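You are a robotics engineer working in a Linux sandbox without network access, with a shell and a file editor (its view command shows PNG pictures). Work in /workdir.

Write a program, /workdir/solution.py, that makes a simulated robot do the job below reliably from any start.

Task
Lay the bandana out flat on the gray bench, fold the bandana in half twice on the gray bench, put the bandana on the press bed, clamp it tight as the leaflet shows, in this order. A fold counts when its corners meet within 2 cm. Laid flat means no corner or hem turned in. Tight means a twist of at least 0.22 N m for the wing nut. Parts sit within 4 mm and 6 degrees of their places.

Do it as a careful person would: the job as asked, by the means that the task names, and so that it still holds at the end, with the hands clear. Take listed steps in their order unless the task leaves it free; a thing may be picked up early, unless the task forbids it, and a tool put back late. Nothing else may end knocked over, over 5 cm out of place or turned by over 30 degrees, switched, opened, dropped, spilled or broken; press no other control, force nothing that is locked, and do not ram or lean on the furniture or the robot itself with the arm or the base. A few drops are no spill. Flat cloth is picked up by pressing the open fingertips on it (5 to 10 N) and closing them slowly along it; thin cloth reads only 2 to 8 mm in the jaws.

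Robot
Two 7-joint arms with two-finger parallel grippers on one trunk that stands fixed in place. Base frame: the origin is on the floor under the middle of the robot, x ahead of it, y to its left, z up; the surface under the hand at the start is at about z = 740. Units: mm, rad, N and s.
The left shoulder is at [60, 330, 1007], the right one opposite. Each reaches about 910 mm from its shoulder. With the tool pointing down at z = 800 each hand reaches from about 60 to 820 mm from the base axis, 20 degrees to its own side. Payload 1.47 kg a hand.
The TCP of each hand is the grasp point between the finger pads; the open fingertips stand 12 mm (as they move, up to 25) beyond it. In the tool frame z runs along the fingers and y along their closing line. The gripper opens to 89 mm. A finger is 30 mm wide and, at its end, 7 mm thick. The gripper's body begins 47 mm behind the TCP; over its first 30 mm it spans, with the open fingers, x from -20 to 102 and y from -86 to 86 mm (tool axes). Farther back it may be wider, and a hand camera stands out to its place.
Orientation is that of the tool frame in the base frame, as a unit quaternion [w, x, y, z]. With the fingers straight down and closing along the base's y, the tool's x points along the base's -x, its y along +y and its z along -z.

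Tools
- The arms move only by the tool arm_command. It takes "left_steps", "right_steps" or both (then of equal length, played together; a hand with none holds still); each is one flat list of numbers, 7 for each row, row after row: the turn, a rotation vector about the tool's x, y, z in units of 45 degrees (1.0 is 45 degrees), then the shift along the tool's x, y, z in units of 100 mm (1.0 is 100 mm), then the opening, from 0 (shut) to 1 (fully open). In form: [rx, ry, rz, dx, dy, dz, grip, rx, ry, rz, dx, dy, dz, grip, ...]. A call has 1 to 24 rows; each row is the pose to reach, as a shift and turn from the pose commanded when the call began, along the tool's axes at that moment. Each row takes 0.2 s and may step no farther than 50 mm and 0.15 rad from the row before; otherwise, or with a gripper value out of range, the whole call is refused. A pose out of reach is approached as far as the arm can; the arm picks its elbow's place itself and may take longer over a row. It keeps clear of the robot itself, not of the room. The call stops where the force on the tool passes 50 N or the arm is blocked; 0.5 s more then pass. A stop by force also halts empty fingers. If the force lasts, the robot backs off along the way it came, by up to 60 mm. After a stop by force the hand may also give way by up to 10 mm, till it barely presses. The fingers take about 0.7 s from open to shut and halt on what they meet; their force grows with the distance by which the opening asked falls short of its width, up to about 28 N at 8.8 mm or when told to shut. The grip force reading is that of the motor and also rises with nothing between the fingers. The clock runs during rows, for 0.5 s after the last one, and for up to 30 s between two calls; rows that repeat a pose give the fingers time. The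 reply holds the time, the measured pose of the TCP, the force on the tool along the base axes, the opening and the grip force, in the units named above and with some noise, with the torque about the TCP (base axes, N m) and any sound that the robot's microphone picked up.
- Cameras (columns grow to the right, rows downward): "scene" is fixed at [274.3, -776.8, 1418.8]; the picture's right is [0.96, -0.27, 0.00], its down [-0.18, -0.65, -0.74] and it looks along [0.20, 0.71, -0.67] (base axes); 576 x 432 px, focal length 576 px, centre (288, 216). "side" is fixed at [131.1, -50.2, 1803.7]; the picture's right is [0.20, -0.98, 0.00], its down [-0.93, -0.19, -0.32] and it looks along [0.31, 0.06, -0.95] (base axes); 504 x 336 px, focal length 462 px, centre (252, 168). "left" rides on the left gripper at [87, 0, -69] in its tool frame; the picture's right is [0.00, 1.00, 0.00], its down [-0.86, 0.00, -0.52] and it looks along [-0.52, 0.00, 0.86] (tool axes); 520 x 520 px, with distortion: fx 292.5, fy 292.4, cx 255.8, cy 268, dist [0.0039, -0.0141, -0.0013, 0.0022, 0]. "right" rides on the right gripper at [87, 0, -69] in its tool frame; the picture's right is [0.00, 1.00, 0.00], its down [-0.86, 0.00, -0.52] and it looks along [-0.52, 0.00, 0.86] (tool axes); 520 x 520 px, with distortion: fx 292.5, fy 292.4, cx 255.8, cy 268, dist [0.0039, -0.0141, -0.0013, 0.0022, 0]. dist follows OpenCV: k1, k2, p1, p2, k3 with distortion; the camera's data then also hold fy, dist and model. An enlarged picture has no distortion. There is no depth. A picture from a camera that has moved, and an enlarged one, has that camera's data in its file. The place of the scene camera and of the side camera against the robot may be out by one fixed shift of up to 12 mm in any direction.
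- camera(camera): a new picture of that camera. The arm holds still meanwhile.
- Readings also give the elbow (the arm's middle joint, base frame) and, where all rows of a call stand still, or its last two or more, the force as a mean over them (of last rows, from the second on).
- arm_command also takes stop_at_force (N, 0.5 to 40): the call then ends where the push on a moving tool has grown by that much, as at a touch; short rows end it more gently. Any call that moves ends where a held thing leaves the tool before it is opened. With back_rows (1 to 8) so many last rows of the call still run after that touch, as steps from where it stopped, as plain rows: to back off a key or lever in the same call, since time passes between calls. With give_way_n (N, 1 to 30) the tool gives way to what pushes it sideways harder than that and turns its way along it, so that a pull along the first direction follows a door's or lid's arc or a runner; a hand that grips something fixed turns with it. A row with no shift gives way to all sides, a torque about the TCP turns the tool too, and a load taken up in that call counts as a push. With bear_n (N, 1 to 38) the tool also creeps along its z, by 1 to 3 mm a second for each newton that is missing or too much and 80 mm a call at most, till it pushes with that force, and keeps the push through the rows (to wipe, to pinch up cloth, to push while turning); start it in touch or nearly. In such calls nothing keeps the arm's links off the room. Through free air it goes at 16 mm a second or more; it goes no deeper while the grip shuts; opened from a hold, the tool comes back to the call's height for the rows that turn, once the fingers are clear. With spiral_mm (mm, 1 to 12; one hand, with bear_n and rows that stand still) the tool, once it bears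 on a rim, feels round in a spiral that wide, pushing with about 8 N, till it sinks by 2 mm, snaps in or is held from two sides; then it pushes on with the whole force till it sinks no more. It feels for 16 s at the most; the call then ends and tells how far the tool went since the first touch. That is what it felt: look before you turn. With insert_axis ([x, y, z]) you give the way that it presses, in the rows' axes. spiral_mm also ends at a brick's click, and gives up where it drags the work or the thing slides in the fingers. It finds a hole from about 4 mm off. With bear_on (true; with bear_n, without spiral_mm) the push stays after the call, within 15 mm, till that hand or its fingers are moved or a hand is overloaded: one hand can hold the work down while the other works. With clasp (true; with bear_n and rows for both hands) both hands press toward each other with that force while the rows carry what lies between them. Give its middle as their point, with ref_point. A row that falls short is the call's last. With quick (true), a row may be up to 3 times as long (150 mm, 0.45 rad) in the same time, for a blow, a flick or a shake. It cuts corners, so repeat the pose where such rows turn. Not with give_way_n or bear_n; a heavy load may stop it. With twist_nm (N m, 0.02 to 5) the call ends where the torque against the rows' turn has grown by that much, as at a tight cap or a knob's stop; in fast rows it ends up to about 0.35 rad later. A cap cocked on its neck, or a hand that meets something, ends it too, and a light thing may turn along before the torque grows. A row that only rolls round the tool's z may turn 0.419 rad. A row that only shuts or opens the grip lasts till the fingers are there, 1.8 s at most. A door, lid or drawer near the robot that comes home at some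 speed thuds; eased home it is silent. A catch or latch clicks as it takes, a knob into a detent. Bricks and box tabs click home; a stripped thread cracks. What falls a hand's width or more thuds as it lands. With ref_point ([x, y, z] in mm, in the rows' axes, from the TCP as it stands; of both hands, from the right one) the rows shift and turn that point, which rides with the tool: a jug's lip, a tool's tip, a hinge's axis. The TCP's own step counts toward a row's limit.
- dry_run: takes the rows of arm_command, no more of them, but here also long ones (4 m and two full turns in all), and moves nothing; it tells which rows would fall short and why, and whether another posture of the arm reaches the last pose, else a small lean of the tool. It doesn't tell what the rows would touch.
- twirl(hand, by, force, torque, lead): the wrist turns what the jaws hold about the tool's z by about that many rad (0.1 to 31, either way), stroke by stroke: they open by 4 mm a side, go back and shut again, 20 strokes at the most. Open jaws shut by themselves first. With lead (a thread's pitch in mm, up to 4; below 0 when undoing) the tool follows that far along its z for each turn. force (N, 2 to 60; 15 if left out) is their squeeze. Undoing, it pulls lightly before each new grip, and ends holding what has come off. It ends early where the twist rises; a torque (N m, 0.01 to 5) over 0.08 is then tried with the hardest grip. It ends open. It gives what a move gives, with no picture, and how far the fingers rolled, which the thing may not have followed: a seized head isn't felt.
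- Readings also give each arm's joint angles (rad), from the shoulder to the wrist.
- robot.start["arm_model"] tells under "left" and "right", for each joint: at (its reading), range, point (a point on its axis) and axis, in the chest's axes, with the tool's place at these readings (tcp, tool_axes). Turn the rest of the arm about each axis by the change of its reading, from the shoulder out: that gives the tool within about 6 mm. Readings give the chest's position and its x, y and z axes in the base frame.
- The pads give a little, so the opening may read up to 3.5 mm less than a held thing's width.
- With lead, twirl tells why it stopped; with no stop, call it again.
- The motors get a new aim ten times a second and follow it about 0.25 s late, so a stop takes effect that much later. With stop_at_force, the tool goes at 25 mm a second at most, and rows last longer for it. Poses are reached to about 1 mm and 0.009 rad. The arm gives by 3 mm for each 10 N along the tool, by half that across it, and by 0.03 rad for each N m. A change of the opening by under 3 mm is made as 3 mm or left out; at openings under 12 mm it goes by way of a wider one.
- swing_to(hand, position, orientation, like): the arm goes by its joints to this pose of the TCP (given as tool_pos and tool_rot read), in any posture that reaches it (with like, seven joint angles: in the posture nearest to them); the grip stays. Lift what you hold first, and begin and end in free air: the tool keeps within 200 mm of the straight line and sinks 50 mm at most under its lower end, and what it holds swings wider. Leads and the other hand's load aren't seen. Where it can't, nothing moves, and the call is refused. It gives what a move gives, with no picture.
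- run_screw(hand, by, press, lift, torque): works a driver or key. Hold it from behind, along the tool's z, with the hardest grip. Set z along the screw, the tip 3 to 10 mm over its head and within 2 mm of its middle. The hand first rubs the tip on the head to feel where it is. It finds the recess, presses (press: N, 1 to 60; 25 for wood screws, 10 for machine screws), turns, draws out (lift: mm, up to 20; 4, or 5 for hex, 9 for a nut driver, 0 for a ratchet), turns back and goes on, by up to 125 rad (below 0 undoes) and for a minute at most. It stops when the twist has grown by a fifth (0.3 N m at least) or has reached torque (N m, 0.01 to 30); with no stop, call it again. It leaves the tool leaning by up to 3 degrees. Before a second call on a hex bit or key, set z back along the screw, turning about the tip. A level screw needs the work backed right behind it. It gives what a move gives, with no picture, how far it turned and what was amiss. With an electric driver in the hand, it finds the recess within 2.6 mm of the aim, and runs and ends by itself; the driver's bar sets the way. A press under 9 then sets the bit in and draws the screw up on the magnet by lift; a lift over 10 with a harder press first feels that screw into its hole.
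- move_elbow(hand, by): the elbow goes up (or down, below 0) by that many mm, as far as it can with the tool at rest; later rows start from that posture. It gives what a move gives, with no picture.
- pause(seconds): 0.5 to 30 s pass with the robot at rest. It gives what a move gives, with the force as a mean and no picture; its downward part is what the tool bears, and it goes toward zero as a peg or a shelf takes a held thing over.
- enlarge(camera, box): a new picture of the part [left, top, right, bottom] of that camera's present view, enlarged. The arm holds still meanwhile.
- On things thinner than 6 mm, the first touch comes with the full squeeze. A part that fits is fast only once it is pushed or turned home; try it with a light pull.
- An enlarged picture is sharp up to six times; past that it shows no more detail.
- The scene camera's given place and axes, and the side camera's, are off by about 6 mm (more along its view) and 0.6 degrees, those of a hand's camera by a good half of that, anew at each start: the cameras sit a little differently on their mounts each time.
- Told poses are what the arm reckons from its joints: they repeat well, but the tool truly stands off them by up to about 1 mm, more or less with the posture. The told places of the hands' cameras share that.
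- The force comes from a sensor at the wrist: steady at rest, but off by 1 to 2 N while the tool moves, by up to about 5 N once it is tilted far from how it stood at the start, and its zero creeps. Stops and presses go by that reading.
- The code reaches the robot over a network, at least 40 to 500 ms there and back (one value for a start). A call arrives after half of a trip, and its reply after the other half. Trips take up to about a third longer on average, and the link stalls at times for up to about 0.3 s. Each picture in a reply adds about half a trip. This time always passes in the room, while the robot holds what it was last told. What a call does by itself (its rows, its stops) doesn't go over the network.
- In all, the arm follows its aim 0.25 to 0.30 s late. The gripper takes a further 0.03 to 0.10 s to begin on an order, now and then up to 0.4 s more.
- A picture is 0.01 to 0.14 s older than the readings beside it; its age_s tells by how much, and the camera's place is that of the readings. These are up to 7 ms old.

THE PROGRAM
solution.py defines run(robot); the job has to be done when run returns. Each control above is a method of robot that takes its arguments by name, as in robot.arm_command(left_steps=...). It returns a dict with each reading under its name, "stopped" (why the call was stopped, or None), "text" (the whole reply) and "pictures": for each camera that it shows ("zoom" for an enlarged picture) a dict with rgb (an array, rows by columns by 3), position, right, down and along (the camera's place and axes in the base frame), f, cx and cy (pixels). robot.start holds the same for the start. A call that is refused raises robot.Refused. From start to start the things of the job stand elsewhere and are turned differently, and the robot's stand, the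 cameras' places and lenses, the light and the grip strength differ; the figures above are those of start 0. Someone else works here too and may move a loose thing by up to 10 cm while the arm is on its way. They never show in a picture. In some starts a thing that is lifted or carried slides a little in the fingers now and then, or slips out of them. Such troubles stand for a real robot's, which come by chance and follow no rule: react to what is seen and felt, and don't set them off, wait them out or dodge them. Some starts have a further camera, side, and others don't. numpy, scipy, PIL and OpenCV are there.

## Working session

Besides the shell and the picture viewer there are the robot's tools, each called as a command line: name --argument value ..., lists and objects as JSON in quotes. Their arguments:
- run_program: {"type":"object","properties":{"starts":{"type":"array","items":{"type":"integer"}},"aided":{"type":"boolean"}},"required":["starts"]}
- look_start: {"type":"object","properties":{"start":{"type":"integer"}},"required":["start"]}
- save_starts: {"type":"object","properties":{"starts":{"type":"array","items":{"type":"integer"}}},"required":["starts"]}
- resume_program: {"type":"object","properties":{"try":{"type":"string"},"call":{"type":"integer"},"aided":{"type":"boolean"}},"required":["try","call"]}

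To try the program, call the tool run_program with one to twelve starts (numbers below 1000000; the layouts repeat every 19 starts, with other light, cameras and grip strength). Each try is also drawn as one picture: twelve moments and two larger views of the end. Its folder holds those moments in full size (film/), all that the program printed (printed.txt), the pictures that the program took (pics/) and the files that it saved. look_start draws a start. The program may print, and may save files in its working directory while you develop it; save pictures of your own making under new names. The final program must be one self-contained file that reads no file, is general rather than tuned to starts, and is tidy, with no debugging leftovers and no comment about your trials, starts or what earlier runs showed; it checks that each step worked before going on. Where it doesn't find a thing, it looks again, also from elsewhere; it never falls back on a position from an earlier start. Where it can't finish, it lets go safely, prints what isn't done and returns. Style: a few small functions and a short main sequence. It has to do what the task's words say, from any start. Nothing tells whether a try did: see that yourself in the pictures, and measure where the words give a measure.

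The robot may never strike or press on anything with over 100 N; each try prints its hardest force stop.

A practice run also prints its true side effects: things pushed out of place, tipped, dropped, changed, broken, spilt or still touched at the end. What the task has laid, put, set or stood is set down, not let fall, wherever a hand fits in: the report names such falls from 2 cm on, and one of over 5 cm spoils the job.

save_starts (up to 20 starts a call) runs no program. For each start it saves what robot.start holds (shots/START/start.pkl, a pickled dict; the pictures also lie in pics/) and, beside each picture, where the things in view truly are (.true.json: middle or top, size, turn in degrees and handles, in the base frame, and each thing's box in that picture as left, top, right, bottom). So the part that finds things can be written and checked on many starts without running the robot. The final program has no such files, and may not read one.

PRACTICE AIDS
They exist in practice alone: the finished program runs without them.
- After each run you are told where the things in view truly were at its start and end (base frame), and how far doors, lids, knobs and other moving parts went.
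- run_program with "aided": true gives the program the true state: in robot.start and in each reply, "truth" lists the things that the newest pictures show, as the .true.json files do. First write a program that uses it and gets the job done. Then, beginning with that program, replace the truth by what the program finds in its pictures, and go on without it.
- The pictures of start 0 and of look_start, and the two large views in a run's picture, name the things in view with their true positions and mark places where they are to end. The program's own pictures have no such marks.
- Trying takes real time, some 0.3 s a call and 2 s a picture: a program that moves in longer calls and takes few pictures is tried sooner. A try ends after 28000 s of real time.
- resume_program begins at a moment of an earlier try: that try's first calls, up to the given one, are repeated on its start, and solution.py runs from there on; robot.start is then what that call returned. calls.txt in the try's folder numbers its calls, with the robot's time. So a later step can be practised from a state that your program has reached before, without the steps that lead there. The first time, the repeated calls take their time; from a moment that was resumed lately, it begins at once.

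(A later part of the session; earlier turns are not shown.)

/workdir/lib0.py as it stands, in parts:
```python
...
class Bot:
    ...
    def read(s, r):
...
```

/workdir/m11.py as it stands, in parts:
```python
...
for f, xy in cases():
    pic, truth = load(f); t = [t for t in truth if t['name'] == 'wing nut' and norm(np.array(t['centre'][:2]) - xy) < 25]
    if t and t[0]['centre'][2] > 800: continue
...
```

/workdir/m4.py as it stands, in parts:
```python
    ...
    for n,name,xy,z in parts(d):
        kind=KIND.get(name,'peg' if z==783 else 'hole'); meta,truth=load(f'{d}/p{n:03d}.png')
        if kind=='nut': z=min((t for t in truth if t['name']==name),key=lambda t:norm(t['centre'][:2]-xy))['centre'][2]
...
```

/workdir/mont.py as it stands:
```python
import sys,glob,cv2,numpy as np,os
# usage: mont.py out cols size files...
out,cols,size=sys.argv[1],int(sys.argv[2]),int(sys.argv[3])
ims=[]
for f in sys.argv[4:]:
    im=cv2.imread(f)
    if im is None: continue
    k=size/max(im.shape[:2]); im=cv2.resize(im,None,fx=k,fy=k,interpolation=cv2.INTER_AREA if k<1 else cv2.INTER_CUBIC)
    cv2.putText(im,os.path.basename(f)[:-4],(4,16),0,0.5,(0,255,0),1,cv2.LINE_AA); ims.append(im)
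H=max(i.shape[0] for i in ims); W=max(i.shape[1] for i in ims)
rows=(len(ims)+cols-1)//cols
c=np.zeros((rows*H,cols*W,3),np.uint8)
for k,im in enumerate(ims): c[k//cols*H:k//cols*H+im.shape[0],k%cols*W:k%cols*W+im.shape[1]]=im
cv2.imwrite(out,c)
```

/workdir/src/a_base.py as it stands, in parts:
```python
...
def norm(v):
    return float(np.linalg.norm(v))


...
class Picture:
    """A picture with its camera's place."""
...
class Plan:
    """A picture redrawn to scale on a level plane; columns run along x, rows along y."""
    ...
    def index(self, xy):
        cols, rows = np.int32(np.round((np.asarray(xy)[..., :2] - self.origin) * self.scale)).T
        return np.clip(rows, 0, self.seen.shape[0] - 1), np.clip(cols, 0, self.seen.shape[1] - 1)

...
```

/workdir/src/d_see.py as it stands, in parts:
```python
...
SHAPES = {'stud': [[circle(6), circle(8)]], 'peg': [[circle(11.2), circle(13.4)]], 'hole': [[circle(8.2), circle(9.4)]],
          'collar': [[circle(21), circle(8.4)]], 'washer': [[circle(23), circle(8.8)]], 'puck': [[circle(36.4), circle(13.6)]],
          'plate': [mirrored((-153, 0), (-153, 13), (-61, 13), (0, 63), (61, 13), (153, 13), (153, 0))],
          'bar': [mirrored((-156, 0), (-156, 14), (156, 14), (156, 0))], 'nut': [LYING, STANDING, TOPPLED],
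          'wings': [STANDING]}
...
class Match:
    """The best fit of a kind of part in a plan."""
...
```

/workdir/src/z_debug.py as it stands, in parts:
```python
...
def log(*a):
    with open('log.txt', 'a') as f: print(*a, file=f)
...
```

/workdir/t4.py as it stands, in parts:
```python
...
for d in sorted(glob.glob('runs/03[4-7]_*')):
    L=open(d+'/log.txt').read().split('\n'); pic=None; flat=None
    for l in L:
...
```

View /workdir/v/a.png

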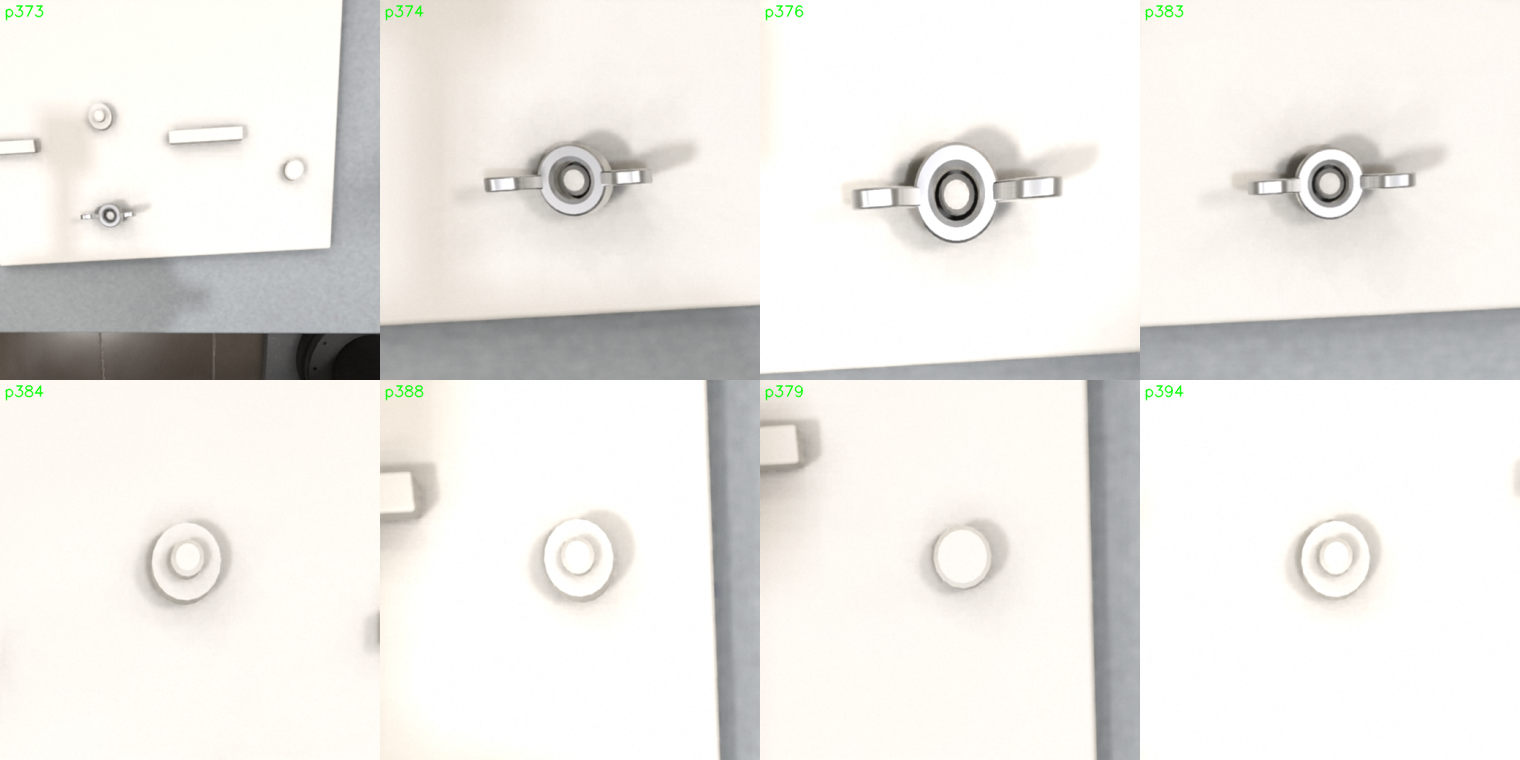

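```bash
cd /workdir && cat > t6.py <<'EOF'
import glob,re,pickle,cv2,numpy as np,os,sys
sys.path.insert(0,'/workdir'); import solution as S
def load(d,n):
    p,truth,kw,_=pickle.load(open(f'{d}/p{n:03d}.pkl','rb')); p['rgb']=cv2.imread(f'{d}/p{n:03d}.png')[...,::-1].copy(); return S.Picture(p),truth
rows=[]
for d in sorted(glob.glob('runs/03[3-5]_*')+glob.glob('runs/040_*')):
    if not os.path.exists(d+'/log.txt'): continue
    L=open(d+'/log.txt').read().split('\n'); seen=set()
    for i,l in enumerate(L):
        m=re.match(r'TILE nut \[.*?\] ([\d.]+) \[ *([-\d.]+) +([-\d.]+) *\]',l); n=None
        if m and i+2<len(L) and L[i+2].startswith('CHECK') and float(L[i+2].split()[1])>0.38: n=int(L[i+1].split()[0]); xy=np.array([float(m[2]),float(m[3])]); tag='chk'
        m=re.match(r'CLOSER (left|right) nut ([\d.]+) \[ *([-\d.]+) +([-\d.]+) *\]',l)
        if m and float(m[2])>0.36: n=int(L[i-1].split()[0]); xy=np.array([float(m[3]),float(m[4])]); tag='clo'
        if n is None: continue
        key=(tag,)+tuple((xy/15).round())
        if key in seen: continue
        seen.add(key)
        try: pic,truth=load(d,n)
        except Exception as e: continue
        plan=S.Plan(pic,xy,34,752,3); mt=S.Match(plan,'nut')
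        nuts=[t for t in truth if t['name']=='wing nut' and S.norm(np.array(t['centre'][:2])-xy)<16]
        r=np.linalg.norm(plan.grid-mt.xy,axis=2); bg=np.median(plan.light[(r>10)&(r<16)])
        rows.append((bool(nuts),[s is mt.shape for s in S.SHAPES['nut']].index(True),round(float(np.percentile(plan.light[r<6],15)/bg),2),round(float(np.percentile(plan.light[r<9],10)/bg),2),round(float(plan.light[r<2.5].mean()/bg),2),round(mt.score,2),int(bg),d[5:],n,tag))
for r in sorted(rows): print(*r)
EOF
timeout 550 python3 t6.py > /tmp/t6.txt; awk '$2!=0' /tmp/t6.txt | column -c 200; echo; awk '$2==0 && $1=="False"' /tmp/t6.txt;  awk '$2==0 && $1=="True"' /tmp/t6.txt | tail -5
```

```text
True 0 0.8 0.77 1.06 0.45 153 034_start13 291 clo
True 0 0.8 0.79 1.32 0.39 130 034_start16 297 clo
True 0 0.81 0.79 1.4 0.59 144 040_start60 627 chk
True 0 0.84 0.81 1.49 0.41 117 040_start59 364 chk
True 0 0.97 0.95 1.03 0.44 149 040_start71 400 chkbash: column: command not found
```

```bash
cd /workdir && sed -n 575,606p runs/040_start62/log.txt | cut -c1-200; sed -n 726,745p runs/040_start62/log.txt | cut -c1-200
```

```text
412 arm_c 1084.9 2884s {'twist_nm': 0.12} r[293.9, -184.0, 837.8] F[0.1, 0.3, 0.2] T-0.02 w48.0 q[-0.5  0.  -0.7] e1292 
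413 arm_c 1086.6 2887s  r[293.6, -184.5, 872.8] F[-0.1, 0.2, 0.2] T-0.01 w48.0 q[-0.6  0.  -0.7] e1283 
414 arm_c 1091.0 2893s  l[591.4, 467.0, 982.9] F[-0.7, 0.1, -0.7] T0.02 w39.6 q[ 0.1  0.  -0.3] e1293 r[390.0, -443.5, 924.7] F[-0.6, 0.4, -0.3] T-0.01 w40.4 q[-0.4 -0.6 -1.7] e1290 
415 pic l
TILE nut [230. 650.] 0.63 [635.5 417. ] 168
416 pic l
CHECK 0.59
417 arm_c 1097.5 2907s  l[549.3, 417.0, 843.9] F[-0.3, 0.1, -0.2] T0.02 w40.0 q[ 0.3  0.1 -0.2] e1278 
418 pic l
CLOSER left nut 0.54 [634.5 417.7] off 1.2 162 2 0.955
419 arm_c 1105.3 2920s  l[634.4, 418.0, 842.8] F[-0.7, -0.3, -0.6] T0.01 w55.6 q[0.5 0.2 1.5] e1238 
420 arm_c 1106.6 2921s  l[634.3, 417.9, 798.2] F[-0.8, 0.1, -0.3] T0.03 w55.9 q[0.6 0.2 1.5] e1223 
421 arm_c 1110.1 2926s {'stop_at_force': 3.0} l[635.1, 417.4, 769.8] F[-0.6, -0.2, 0.0] T0.01 w55.9 q[0.6 0.2 1.5] e1211 stopped in row 14 (left hand): the force on the tool changed by as much as was 
422 arm_c 1113.0 2932s  l[634.9, 417.7, 777.0] F[-0.3, 0.0, 3.1] T0.01 w3.1 q[0.6 0.2 1.5] e1216 
PICK left nut floor 748.2 [635.1 417.7 752.  270.2  -0.1   0.4   0. ] 3.1 [-0.3  0.   3.1]
RECOVER the nut is not in the hand left [635.1 417.7 752.  270.2  -0.1   0.4   0. ] 3.1
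423 arm_c 1115.0 2937s  l[634.1, 418.2, 814.2] F[-0.5, 0.3, -0.7] T0.02 w15.1 q[0.6 0.2 1.5] e1230 
424 arm_c 1120.7 2946s  l[416.6, 417.9, 983.2] F[-0.9, 0.0, -0.5] T0.01 w40.0 q[-0.5 -0.1  0. ] e1287 
425 arm_c 1123.0 2950s  l[565.5, 418.2, 982.9] F[-0.8, 0.0, -0.5] T0.02 w40.0 q[-0.  -0.2 -0.2] e1301 
426 pic l
TILE nut [203.7 601.2] 0.65 [635.4 417. ] 0
427 pic l
CHECK 0.61
428 arm_c 1129.4 2965s  l[548.5, 417.3, 843.8] F[-0.4, 0.0, -0.4] T0.02 w40.0 q[ 0.3 -0.2 -0.2] e1277 
429 pic l
CLOSER left nut 0.63 [634.4 418. ] off 1.4 0 1 0.955
430 arm_c 1136.4 2978s  l[634.5, 418.1, 797.7] F[-0.6, 0.1, -0.3] T0.02 w55.9 q[ 0.6 -0.1  0.6] e1224 
431 arm_c 1139.1 2982s {'stop_at_force': 3.0} l[634.2, 418.1, 778.4] F[-0.9, -0.2, -0.7] T0.02 w55.9 q[ 0.6 -0.1  0.6] e1217 stopped in row 10 (left hand): the force on the tool changed by as much as 
432 arm_c 1141.6 2987s  l[634.7, 418.1, 783.0] F[-0.6, -0.1, -0.3] T0.02 w3.1 q[ 0.6 -0.1  0.6] e1218 
PICK left nut floor 756.8 [634.5 418.  758.  225.1   0.    0.    0. ] 3.1 [-0.6 -0.1 -0.3]
RECOVER the nut is not in the hand left [634.5 418.  758.  225.1   0.    0.    0. ] 3.1
433 arm_c 1143.6 2990s  l[634.1, 417.7, 823.1] F[-0.6, -0.1, -0.6] T0.02 w14.8 q[ 0.5 -0.1  0.6] e1233 
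PICK left nut floor 748.6 [636.1 401.4 752.5 270.1   0.1   0.2   0. ] 3.1 [-2.4 -0.8  4.2]
RECOVER the nut is not in the hand left [636.1 401.4 752.5 270.1   0.1   0.2   0. ] 3.1
515 arm_c 1369.9 3483s  l[635.3, 402.0, 814.8] F[-0.7, 0.0, -0.6] T0.01 w14.8 q[0.5 0.1 1.5] e1231 
516 arm_c 1375.5 3495s  l[415.3, 400.5, 983.3] F[-0.8, -0.1, -0.6] T0.01 w40.0 q[-0.5 -0.1  0.1] e1286 
517 arm_c 1377.8 3500s  l[566.8, 402.7, 982.4] F[-0.9, -0.2, -0.3] T0.03 w40.0 q[-0.  -0.2 -0.2] e1301 
518 pic l
TILE nut [204.9 585. ] 0.59 [636.  405.1] 0
519 pic l
CHECK 0.61
520 arm_c 1385.2 3522s  l[549.1, 405.1, 843.6] F[-0.7, -0.1, -0.5] T0.01 w40.0 q[ 0.2 -0.2 -0.2] e1278 
521 pic l
CLOSER left nut 0.62 [635.7 405.8] off 0.7 0 1 0.955
522 arm_c 1392.8 3542s  l[635.1, 406.2, 797.2] F[-0.8, -0.3, -0.4] T0.02 w55.9 q[ 0.6 -0.1  0.6] e1224 
523 arm_c 1396.3 3551s {'stop_at_force': 3.0} l[635.9, 406.1, 769.8] F[-0.8, 0.0, 0.1] T0.02 w55.9 q[ 0.6 -0.1  0.6] e1212 stopped in row 13 (left hand): the force on the tool changed by as much as wa
524 arm_c 1399.1 3557s  l[635.2, 405.6, 773.7] F[-0.7, -0.1, -0.4] T0.02 w15.6 q[ 0.6 -0.1  0.6] e1214 
PICK left nut floor 748.2 [635.5 405.8 748.7 225.1  -0.1  -0.    0. ] 15.6 [-0.7 -0.1 -0.4]
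525 arm_c 1400.3 3561s  l[635.1, 405.5, 789.9] F[-0.6, -0.1, -0.8] T0.02 w15.6 q[ 0.6 -0.1  0.6] e1222 
526 arm_c 1405.0 3583s  l[399.7, 77.2, 779.1] F[-0.6, 0.2, -1.0] T0.02 w15.6 q[0.2 0.2 0.3] e1284 
527 arm_c 1406.6 3591s {'stop_at_force': 3.0} l[399.7, 77.5, 773.2] F[-0.7, -0.2, -0.5] T0.02 w15.6 q[0.2 0.2 0.3] e1282 stopped in row 4 (left hand): the force on the tool changed by as much as was a
528 arm_c 1408.9 3598s  l[399.3, 78.3, 813.6] F[-0.5, 0.4, -0.4] T0.03 w28.1 q[0.1 0.3 0.2] e1293 
```

```bash
cd /workdir && awk '$2!=0{print $1,$2,$3,$4,$5,$6,$7}' /tmp/t6.txt | paste - - - - ; awk '$2==0 && $1=="False"' /tmp/t6.txt; python3 mont.py v/a.png 4 380 runs/040_start62/p415.png runs/040_start62/p416.png runs/040_start62/p418.png runs/040_start62/p429.png runs/040_start62/p518.png runs/040_start62/p519.png runs/040_start62/p521.png;  python3 -c "
import pickle
for n in (418,429,521): print([t for t in pickle.load(open('runs/040_start62/p%d.pkl'%n,'rb'))[1] if 'nut' in t['name'] or 'board' in t['name']])"
```

```text
False 2 0.79 0.7 0.98 0.44 180	False 2 0.79 0.73 1.01 0.48 173	False 2 0.79 0.74 1.03 0.48 214	False 2 0.8 0.75 1.0 0.49 192
False 2 0.81 0.76 1.0 0.4 244	False 2 0.81 0.76 1.02 0.43 174	False 2 0.83 0.77 0.99 0.47 220	False 2 0.83 0.77 1.01 0.47 179
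False 2 0.83 0.77 1.02 0.47 172	False 2 0.83 0.78 0.98 0.49 249	False 2 0.83 0.78 1.01 0.45 188	False 2 0.83 0.79 0.98 0.53 193
False 2 0.83 0.8 0.97 0.5 178	False 2 0.84 0.76 1.03 0.49 203	False 2 0.84 0.77 1.02 0.52 203	False 2 0.84 0.77 1.06 0.46 174
False 2 0.84 0.82 1.02 0.43 249	False 2 0.85 0.77 1.08 0.46 185	False 2 0.85 0.78 1.01 0.47 244	False 2 0.85 0.78 1.03 0.47 175
False 2 0.85 0.79 1.01 0.47 197	False 2 0.85 0.81 1.04 0.5 193	False 2 0.85 0.82 1.02 0.44 172	False 2 0.86 0.76 1.06 0.49 186
False 2 0.86 0.77 1.03 0.48 187	False 2 0.86 0.78 1.03 0.5 210	False 2 0.86 0.79 1.02 0.39 130	False 2 0.86 0.81 0.98 0.5 257
False 2 0.86 0.81 1.03 0.47 209	False 2 0.87 0.75 1.05 0.48 205	False 2 0.89 0.76 1.04 0.41 121	False 2 0.89 0.84 1.0 0.5 256
False 2 0.89 0.87 1.07 0.49 119	False 2 0.91 0.87 1.12 0.48 143	False 2 0.92 0.85 1.11 0.47 185	True 1 0.15 0.24 0.25 0.61 112
True 1 0.25 0.34 0.93 0.6 219	True 1 0.25 0.42 0.39 0.48 137	True 1 0.28 0.35 0.34 0.64 117	True 1 0.37 0.4 0.83 0.55 164
True 1 0.37 0.44 0.95 0.61 251	True 1 0.37 0.49 0.55 0.48 142	True 1 0.38 0.41 0.9 0.6 162	True 1 0.43 0.42 1.07 0.57 239
True 1 0.43 0.5 0.46 0.62 110	True 1 0.45 0.49 0.94 0.54 226	True 1 0.5 0.55 0.59 0.56 161	True 1 0.52 0.57 0.63 0.69 156
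True 1 0.52 0.58 0.7 0.42 155	True 1 0.53 0.57 0.52 0.63 140	True 1 0.57 0.52 1.28 0.52 164	True 1 0.57 0.6 0.62 0.57 165
True 1 0.6 0.61 0.69 0.56 155	True 1 0.63 0.63 0.62 0.56 144	True 1 0.63 0.64 0.67 0.54 112	True 1 0.64 0.63 0.66 0.55 136
True 1 0.65 0.66 0.77 0.61 111	True 1 0.66 0.63 0.67 0.61 107	True 1 0.67 0.57 0.71 0.57 129	True 1 0.67 0.65 0.7 0.65 99
True 1 0.67 0.66 0.7 0.59 109	True 1 0.68 0.61 0.7 0.55 129	True 1 0.68 0.65 0.69 0.6 106	True 1 0.68 0.66 0.7 0.62 101
True 1 0.68 0.68 0.69 0.6 129	True 1 0.7 0.7 0.71 0.67 107	True 1 0.71 0.6 0.69 0.5 132	True 1 0.73 0.64 0.76 0.58 113
True 2 0.16 0.25 0.25 0.52 111	True 2 0.28 0.36 0.89 0.49 127	True 2 0.32 0.45 0.36 0.59 141	True 2 0.38 0.37 1.06 0.59 233
True 2 0.42 0.37 1.05 0.59 243	True 2 0.42 0.4 1.07 0.57 236	True 2 0.44 0.51 0.52 0.49 144	True 2 0.49 0.55 0.54 0.42 148
True 2 0.56 0.51 1.34 0.53 137	True 2 0.61 0.63 0.65 0.5 161	True 2 0.69 0.62 0.7 0.55 121	True 2 0.69 0.68 0.71 0.53 105
True 2 0.72 0.65 1.16 0.5 175			
[{'name': 'wing nut', 'centre': [293.0, -185.0, 822.0], 'size': [39.0, 16.0, 21.0], 'yaw': -80.0, 'tilt': 0, 'foot_top_z': [811.0, 832.0]}, {'name': 'wing nut', 'centre': [635.0, 418.0, 750.0], 'size': [39.0, 16.0, 21.0], 'yaw': -99.0, 'tilt': 0, 'foot_top_z': [740.0, 761.0]}, {'name': 'press parts board', 'centre': [438.0, 480.0, 750.0], 'size': [250.0, 360.0, 20.0], 'yaw': -89.0, 'tilt': 0, 'foot_top_z': [740.0, 760.0]}]
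[{'name': 'wing nut', 'centre': [293.0, -185.0, 822.0], 'size': [39.0, 16.0, 21.0], 'yaw': -80.0, 'tilt': 0, 'foot_top_z': [811.0, 832.0]}, {'name': 'wing nut', 'centre': [635.0, 418.0, 750.0], 'size': [39.0, 16.0, 21.0], 'yaw': -90.0, 'tilt': 0, 'foot_top_z': [740.0, 761.0]}, {'name': 'press parts board', 'centre': [438.0, 480.0, 750.0], 'size': [250.0, 360.0, 20.0], 'yaw': -89.0, 'tilt': 0, 'foot_top_z': [740.0, 760.0]}]
[{'name': 'wing nut', 'centre': [293.0, -185.0, 822.0], 'size': [39.0, 16.0, 21.0], 'yaw': -80.0, 'tilt': 0, 'foot_top_z': [811.0, 832.0]}, {'name': 'wing nut', 'centre': [636.0, 406.0, 750.0], 'size': [39.0, 16.0, 21.0], 'yaw': -90.0, 'tilt': 0, 'foot_top_z': [740.0, 761.0]}, {'name': 'press parts board', 'centre': [437.0, 480.0, 750.0], 'size': [250.0, 360.0, 20.0], 'yaw': -89.0, 'tilt': 0, 'foot_top_z': [740.0, 760.0]}]
```

View /workdir/v/a.png

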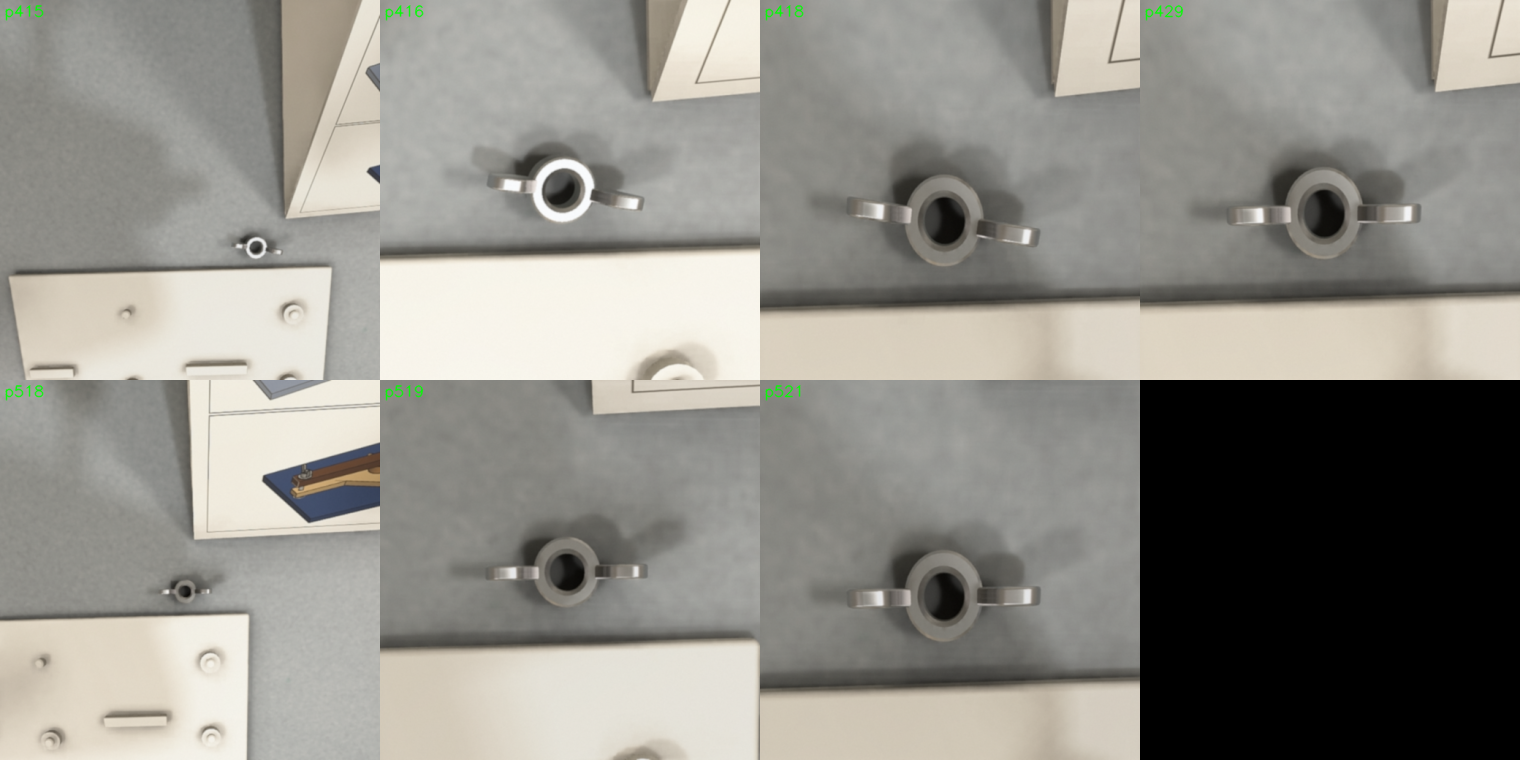

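```bash
cd /workdir && sed -n 596,660p runs/040_start67/log.txt | cut -c1-170; python3 - <<'EOF'
import pickle,glob
for f in sorted(glob.glob('/workdir/runs/040_start67/p4[0-4]*.pkl')):
    t=[(t['centre'],t['yaw'],t['tilt']) for t in pickle.load(open(f,'rb'))[1] if 'nut' in t['name'] and t['centre'][1]<100]
    if t: print(f[-8:],t)
EOF
```

```text
TILE nut [ 50. 890.] 0.24 [525.  454.1] 90
406 arm_c 1028.3 2745s  l[432.5, 68.1, 982.3] F[-0.8, -0.3, 0.6] T0.02 w40.5 q[-0.4  1.   0.4] e1289 
407 swing 1030.4 2748s  l[433.1, 68.5, 981.6] F[-0.7, -0.4, 0.5] T0.02 w40.5 q[-0.2  0.   0.8] e1305 
408 pic l
TILE nut [ 70. 400.] 0.12 [615.6 -34.6] 180
409 arm_c 1037.8 2761s  l[593.4, 238.7, 983.1] F[-0.5, -0.5, 0.6] T0.02 w40.5 q[ 0.1 -0.3  0.2] e1296 
410 pic l
TILE nut [230. 570.] 0.45 [686.9 354.1] 156
411 pic l
CHECK 0.56
412 arm_c 1045.7 2777s  l[599.5, 354.2, 843.4] F[-0.6, -0.4, 0.7] T0.01 w40.5 q[ 0.4 -0.4 -0.2] e1257 
413 pic l
CLOSER left nut 0.54 [688.5 355.5] off 2.1 156 0 1.005
414 arm_c 1054.0 2790s  l[589.2, 355.2, 843.1] F[-0.8, -0.4, 0.7] T0.0 w56.4 q[ 0.4 -0.3  1.4] e1263 
415 arm_c 1055.7 2792s  l[688.2, 356.0, 797.7] F[-0.6, -0.4, 0.8] T0.0 w56.4 q[ 0.7 -0.2  1.4] e1189 
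416 arm_c 1059.6 2799s {'stop_at_force': 3.0} l[689.4, 355.7, 762.2] F[-0.4, -0.3, 1.3] T0.0 w56.4 q[ 0.8 -0.2  1.4] e1173 stopped in row 17 (left hand): the force on the
417 arm_c 1062.5 2805s  l[687.5, 355.0, 766.0] F[-0.5, -0.6, 0.6] T0.0 w20.4 q[ 0.8 -0.2  1.4] e1177 
PICK left nut floor 740.6 [688.2 355.3 741.  270.    0.    0.    0. ] 20.4 [-0.5 -0.6  0.6]
418 arm_c 1063.5 2809s  l[687.7, 355.5, 781.8] F[-0.4, -0.6, 0.1] T0.01 w20.4 q[ 0.8 -0.2  1.4] e1182 
419 arm_c 1068.4 2825s  l[402.9, -72.6, 775.8] F[-0.8, -0.2, 0.5] T0.01 w20.4 q[0.5 0.1 2.7] e1244 
420 arm_c 1070.2 2831s {'stop_at_force': 3.0} l[403.3, -72.9, 766.0] F[-0.3, -0.4, 0.7] T0.01 w20.1 q[0.5 0.  2.7] e1239 stopped in row 6 (left hand): the force on the to
421 arm_c 1072.2 2834s  l[403.3, -72.7, 806.5] F[-0.6, -0.5, 0.6] T0.01 w32.0 q[0.4 0.  2.6] e1255 
422 arm_c 1076.2 2839s  l[315.7, -71.5, 839.0] F[-0.8, -0.4, 0.4] T0.0 w40.0 q[0.2 0.3 1.1] e1283 
423 pic l
CLOSER left nut 0.66 [403.5 -75.8] off 4.4 186 0 0.955
424 arm_c 1083.6 2851s  l[388.5, -76.6, 838.6] F[-0.7, -0.1, 0.7] T0.01 w50.0 q[ 0.4  0.7 -1.7] e1258 
425 arm_c 1085.1 2853s  l[394.0, -76.7, 777.7] F[-0.8, -0.3, 1.0] T0.01 w50.0 q[ 0.6  0.6 -1.8] e1231 
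426 arm_c 1087.3 2856s {'stop_at_force': 3.0} l[394.7, -77.0, 763.0] F[-0.6, -0.3, 1.0] T0.01 w50.0 q[ 0.6  0.6 -1.8] e1224 stopped in row 8 (left hand): the force on the
427 arm_c 1089.8 2859s  l[394.3, -76.9, 766.3] F[-0.6, -0.1, 0.8] T0.01 w38.1 q[ 0.6  0.6 -1.8] e1227 
PICK left nut floor 740.4 [394.5 -76.9 741.3   6.   -0.   -0.1   0. ] 38.1 [-0.6 -0.1  0.8]
428 arm_c 1090.8 2862s  l[394.3, -76.5, 783.6] F[-1.0, 0.2, 2.8] T0.01 w10.4 q[ 0.6  0.6 -1.8] e1235 
RECOVER the nut is not in the hand left [394.5 -76.8 758.6   6.    0.1  -0.2   0. ] 10.4
429 arm_c 1093.3 2867s  l[394.2, -75.7, 821.7] F[-1.0, -0.2, 0.4] T0.0 w22.4 q[ 0.5  0.7 -1.9] e1248 
430 arm_c 1098.8 2874s  l[391.5, 255.2, 925.8] F[-0.8, -0.2, 0.8] T0.0 w40.5 q[-0.5  0.5 -0.5] e1290 r[392.8, -592.1, 924.2] F[-0.6, -0.5, 0.3] T0.0 w40.0 q[-0.1 -0.2 -2.
431 arm_c 1103.2 2880s  l[392.3, 318.0, 925.3] F[-0.5, -0.4, 0.9] T0.01 w40.5 q[-0.5  0.5 -0.2] e1288 r[401.7, -158.4, 841.7] F[-0.6, -0.4, 0.4] T0.01 w40.0 q[-0.1  0.5 -
432 pic r
CLOSER right nut 0.35 [400.8 -81.8] off 10.5 234 2 0.955
433 arm_c 1110.4 2892s  l[343.6, -0.5, 983.1] F[-0.9, -0.1, 0.9] T0.01 w40.5 q[-0.6  1.1  0.5] e1263 r[392.1, -591.6, 925.4] F[-0.5, -0.3, 0.7] T0.0 w40.0 q[-0.1 -0.3 -2.
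434 arm_c 1111.7 2893s  l[331.6, -72.6, 983.1] F[-0.6, -0.8, 0.8] T0.03 w40.5 q[-0.6  1.4  0.7] e1261 r[392.0, -591.9, 925.3] F[-0.6, -0.4, 0.3] T0.0 w40.0 q[-0.1 -0.3 -2
435 swing 1114.5 2897s  l[331.4, -72.9, 982.3] F[-0.6, -0.5, 0.7] T0.02 w40.5 q[-0.   0.   1.2] e1301 
436 pic l
TILE nut [-30. 260.] 0.31 [400.  -95.9] 168
437 pic l
CHECK 0.32
TILE nut [-30. 260.] 0.29 [383.7 -81.5] 288
438 arm_c 1122.1 2915s  l[242.8, -101.5, 983.3] F[-0.8, -0.3, 1.1] T0.01 w40.5 q[-0.1  0.2  1.4] e1303 
439 pic l
TILE nut [-120.  230.] 0.38 [395. -89.] 228
440 pic l
CHECK 0.45
441 arm_c 1127.8 2928s  l[308.5, -88.9, 840.1] F[-0.8, 0.1, 1.2] T-0.01 w40.5 q[0.2 0.1 1.1] e1280 
442 pic l
CLOSER left nut 0.33 [395.3 -88.3] off 0.7 234 0 0.955
443 arm_c 1132.1 2938s  l[433.8, -101.6, 982.5] F[-0.6, -0.6, 1.1] T0.02 w40.5 q[ 0.2 -0.1  1. ] e1281 
444 pic l
TILE nut [ 70. 230.] 0.35 [396.2 -84. ] 246
445 pic l
CHECK 0.38
TILE nut [ 70. 230.] 0.30 [ 528.1 -221.5] 90
446 arm_c 1141.0 2956s  l[243.3, 69.1, 982.9] F[-0.7, -0.5, 0.6] T0.01 w40.5 q[-0.6  0.   1.2] e1274 
447 pic l
TILE nut [-120.  400.] 0.17 [252.5 192.2] 78
448 arm_c 1145.7 2965s  l[433.5, 68.4, 983.6] F[-0.9, -0.6, 0.8] T0.02 w40.5 q[-0.2 -0.2  0.8] e1303 
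449 pic l
TILE nut [ 70. 400.] 0.07 [497.5  15.4] 336
p423.pkl [([403.0, -75.0, 748.0], -80.0, 90)]
p432.pkl [([396.0, -88.0, 747.0], -39.0, 122)]
p436.pkl [([396.0, -88.0, 747.0], -39.0, 122)]
p437.pkl [([396.0, -88.0, 747.0], -39.0, 122)]
p439.pkl [([396.0, -88.0, 747.0], -39.0, 122)]
p440.pkl [([396.0, -88.0, 747.0], -39.0, 122)]
p442.pkl [([396.0, -88.0, 747.0], -39.0, 122)]
p444.pkl [([396.0, -88.0, 747.0], -39.0, 122)]
p445.pkl [([396.0, -88.0, 747.0], -39.0, 122)]
p447.pkl [([396.0, -88.0, 747.0], -39.0, 122)]
p449.pkl [([396.0, -88.0, 747.0], -39.0, 122)]
```

```bash
cd /workdir && python3 mont.py v/a.png 7 230 $(ls runs/040_start75/c*.png) && grep -E "^(SHEET|CORNERS|FLAT|TROUBLE|OFFSET|BITE|STROKE|RESULT|LAID|NO ROOM|free)" runs/040_start75/log.txt | cut -c1-190 | head -75
```

```text
free 207.0 240 624.0 [ 432.5 -284.7]
SHEET box 194 131 area 0.168 short [ 5. 16.  6. 15.] sides [162. 110. 172. 144.] flaws [105. 132. 224. 137.] wave 14
CORNERS look [[364, 29, 750], [453, -21, 741], [576, -71, 741], [425, -5, 792]] d01 102 d23 173 d03 81 d12 133 max 235 top 813 open 0.18 [471 -21 764]
FLAT False
SHEET box 364 124 area 0.308 short [42. 10. 93.  1.] sides [363. 147. 442.  73.] flaws [ 27. 131. 140. 277.] wave 71
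CORNERS look [[546, -96, 742], [446, 6, 741], [361, 115, 746], [468, -86, 741]] d01 143 d23 228 d03 79 d12 138 max 281 top 779 open 0.31 [497  -7 750]
FLAT False
LAID False 1 354
SHEET box 346 253 area 0.538 short [ 21.   4.   9. 142.] sides [359. 251. 345. 250.] flaws [ 12.  41.  53. 206.] wave 120
CORNERS look [[507, -119, 782], [406, 64, 750], [527, 245, 748], [333, -27, 741]] d01 211 d23 334 d03 201 d12 218 max 366 top 782 open 0.53 [499  17 744]
FLAT False
LAID False -1 301
SHEET box 337 331 area 0.982 short [4. 2. 6. 4.] sides [336. 320. 331. 322.] flaws [ 3.  7.  9. 16.] wave 7
CORNERS look [[579, -147, 741], [581, 180, 741], [257, 190, 741], [257, -142, 741]] d01 327 d23 332 d03 322 d12 324 max 466 top 751 open 0.98 [422  21 742]
FLAT False
LAID False 1 296
SHEET box 338 337 area 1.011 short [4. 4. 3. 6.] sides [331. 333. 334. 331.] flaws [ 3.  5.  3. 12.] wave 5
CORNERS look [[610, 190, 742], [278, 185, 741], [277, -146, 741], [612, -133, 741]] d01 332 d23 335 d03 323 d12 331 max 473 top 748 open 0.99 [443  25 741]
FLAT True
SHEET box 340 170 area 0.515 short [ 1. 16.  4.  4.] sides [331. 168. 341. 167.] flaws [ 99. 159.  24.  76.] wave 4
CORNERS fold1 [[601, 61, 741], [271, 65, 742], [264, 66, 741], [600, 59, 741]] d01 330 d23 336 d03 2 d12 7 max 337 top 757 open 0.49 [432 -13 742]
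RESULT {'left': 3.2, 'right': 2.7} [-0.4  0.8 -0.5]
SHEET box 175 172 area 0.259 short [3. 1. 3. 3.] sides [165. 160. 174. 172.] flaws [123. 165. 122.  78.] wave 3
CORNERS fold2 [[275, 69, 742], [275, 68, 745], [267, 72, 744], [270, 67, 743]] d01 3 d23 6 d03 5 d12 9 max 9 top 766 open 0.26 [330 -22 743]
STROKE right touch 747.7 [ 376.1  -95.5  741.8 -147.3   -0.3   -8.3    0. ] 2.7 [ 0.3 -0.3  5.1]
BITE 2.7
STROKE right touch 759.9 [ 482.3 -385.2  755.7 -158.5    0.1   -4.1   46. ] 46.4 [ 0.1 -0.2  2. ]
SHEET box 173 169 area 0.250 short [8. 3. 9. 0.] sides [170. 160. 163. 170.] flaws [ 78. 128. 170. 129.] wave 5
CORNERS bed [[449, -163, 759], [444, -175, 762], [438, -168, 761], [440, -169, 760]] d01 13 d23 2 d03 11 d12 9 max 13 top 776 open 0.26 [ 465 -275  761]
OFFSET [31.5  4.9] 53.9008903503418
STROKE right touch 764.8 [ 475.9 -354.2  758.4 -171.1   -0.5   -8.     0. ] 2.7 [-0.5 -0.7  5.3]
BITE 2.7
STROKE right touch 762.1 [ 475.7 -386.7  757.6 -177.    -0.    -4.1   46. ] 46.4 [ 0.  -0.2  0.3]
SHEET box 171 167 area 0.244 short [11.  6.  5.  7.] sides [177. 159. 155. 166.] flaws [129.  80. 135. 171.] wave 5
CORNERS bed [[465, -177, 758], [458, -186, 762], [453, -179, 760], [455, -181, 759]] d01 12 d23 3 d03 11 d12 9 max 12 top 781 open 0.25 [ 472 -288  762]
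OFFSET [39.4 -8.1] 51.34019088745117
STROKE right touch 760.1 [ 480.1 -369.5  758.4 -173.7   -0.1   -7.7    0. ] 3.2 [-1.  -0.9  5.2]
BITE 3.2
STROKE right touch 759.7 [ 469.2 -385.7  755.6 -192.     0.1   -4.2   46. ] 46.1 [0.1 0.5 2.8]
SHEET box 177 165 area 0.245 short [11.  8.  9.  5.] sides [186. 162. 150. 161.] flaws [129.  77. 139. 174.] wave 5
CORNERS bed [[469, -178, 758], [462, -186, 762], [457, -179, 760], [459, -181, 759]] d01 11 d23 3 d03 10 d12 9 max 12 top 783 open 0.25 [ 475 -289  762]
OFFSET [42.8 -8.6] 53.41027069091797
STROKE right touch 760.1 [ 486.5 -368.4  758.5 -171.6   -0.1   -8.     0. ] 4.1 [ 0.6 -0.9  5. ]
BITE 3.6
STROKE right touch 759.6 [ 463.4 -383.9  756.2 -206.4    0.    -4.1   46. ] 46.1 [0.3 0.4 2.8]
SHEET box 174 170 area 0.248 short [10.  7.  5.  4.] sides [182. 158. 148. 173.] flaws [ 77. 127. 180. 127.] wave 4
CORNERS bed [[539, -200, 758], [529, -203, 762], [528, -195, 760], [529, -198, 759]] d01 11 d23 3 d03 10 d12 8 max 12 top 782 open 0.25 [ 496 -302  762]
OFFSET [ 63.7 -22.8] 27.265127182006836
STROKE right touch 761.6 [ 573.4 -332.8  759.3 -107.6   -0.5   -7.6    0. ] 5.3 [ 1.1 -0.5  4.3]
BITE 4.8
STROKE right touch 763.5 [ 453.5 -373.4  757.9 -238.4   -0.1   -4.2   46. ] 46.4 [ 0.  -0.5  0.3]
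SHEET box 167 164 area 0.226 short [ 5. 12.  1. 10.] sides [152. 138. 169. 174.] flaws [136. 187. 136.  74.] wave 9
CORNERS bed [[601, -343, 763], [525, -305, 772], [602, -340, 775], [601, -337, 773]] d01 85 d23 4 d03 12 d12 85 max 85 top 785 open 0.23 [ 503 -299  763]
OFFSET [ 69.  -14.2] 112.3909969329834
TROUBLE the bandana did not come onto the bed in shape
SHEET box 267 138 area 0.236 short [41. 58. 12. 18.] sides [326. 108. 228. 112.] flaws [159. 261. 100. 120.] wave 43
CORNERS look [[367, 45, 753], [551, 83, 754], [504, 81, 742], [409, 55, 741]] d01 188 d23 98 d03 45 d12 49 max 188 top 785 open 0.24 [493 108 752]
FLAT False
SHEET box 276 205 area 0.399 short [ 10. 138.  43.   9.] sides [434. 114. 308. 165.] flaws [111. 261.  63.  79.] wave 123
CORNERS look [[552, -74, 766], [468, -51, 741], [328, 11, 741], [520, -61, 752]] d01 91 d23 205 d03 37 d12 153 max 241 top 770 open 0.40 [509 -57 748]
FLAT False
LAID False 1 243
SHEET box 312 164 area 0.386 short [4. 4. 7. 1.] sides [288. 110. 309. 143.] flaws [111. 213.  39.  85.] wave 37
CORNERS look [[572, -69, 797], [452, 106, 741], [437, 193, 741], [510, -101, 756]] d01 219 d23 303 d03 81 d12 88 max 303 top 797 open 0.38 [535  19 748]
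FLAT False
LAID False 1 299
SHEET box 335 332 area 0.721 short [  4.  12.  38. 167.] sides [335. 357. 324. 322.] flaws [ 19.   2.  20. 177.] wave 144
CORNERS look [[581, -167, 772], [464, 60, 741], [488, 251, 741], [332, -31, 753]] d01 257 d23 322 d03 284 d12 193 max 429 top 772 open 0.71 [517  23 743]
FLAT False
LAID False 1 313
SHEET box 336 333 area 0.729 short [ 11.  38. 174.  13.] sides [370. 334. 331. 299.] flaws [ 21.  15. 171.  33.] wave 146
CORNERS look [[580, -167, 751], [476, 94, 741], [493, 242, 747], [326, 28, 752]] d01 281 d23 271 d03 320 d12 149 max 418 top 767 open 0.72 [521  59 743]
FLAT False
LAID False 1 363
SHEET box 418 267 area 0.648 short [115. 141.   1.  30.] sides [418. 262. 431. 263.] flaws [ 49.  74.  56. 218.] wave 122
```

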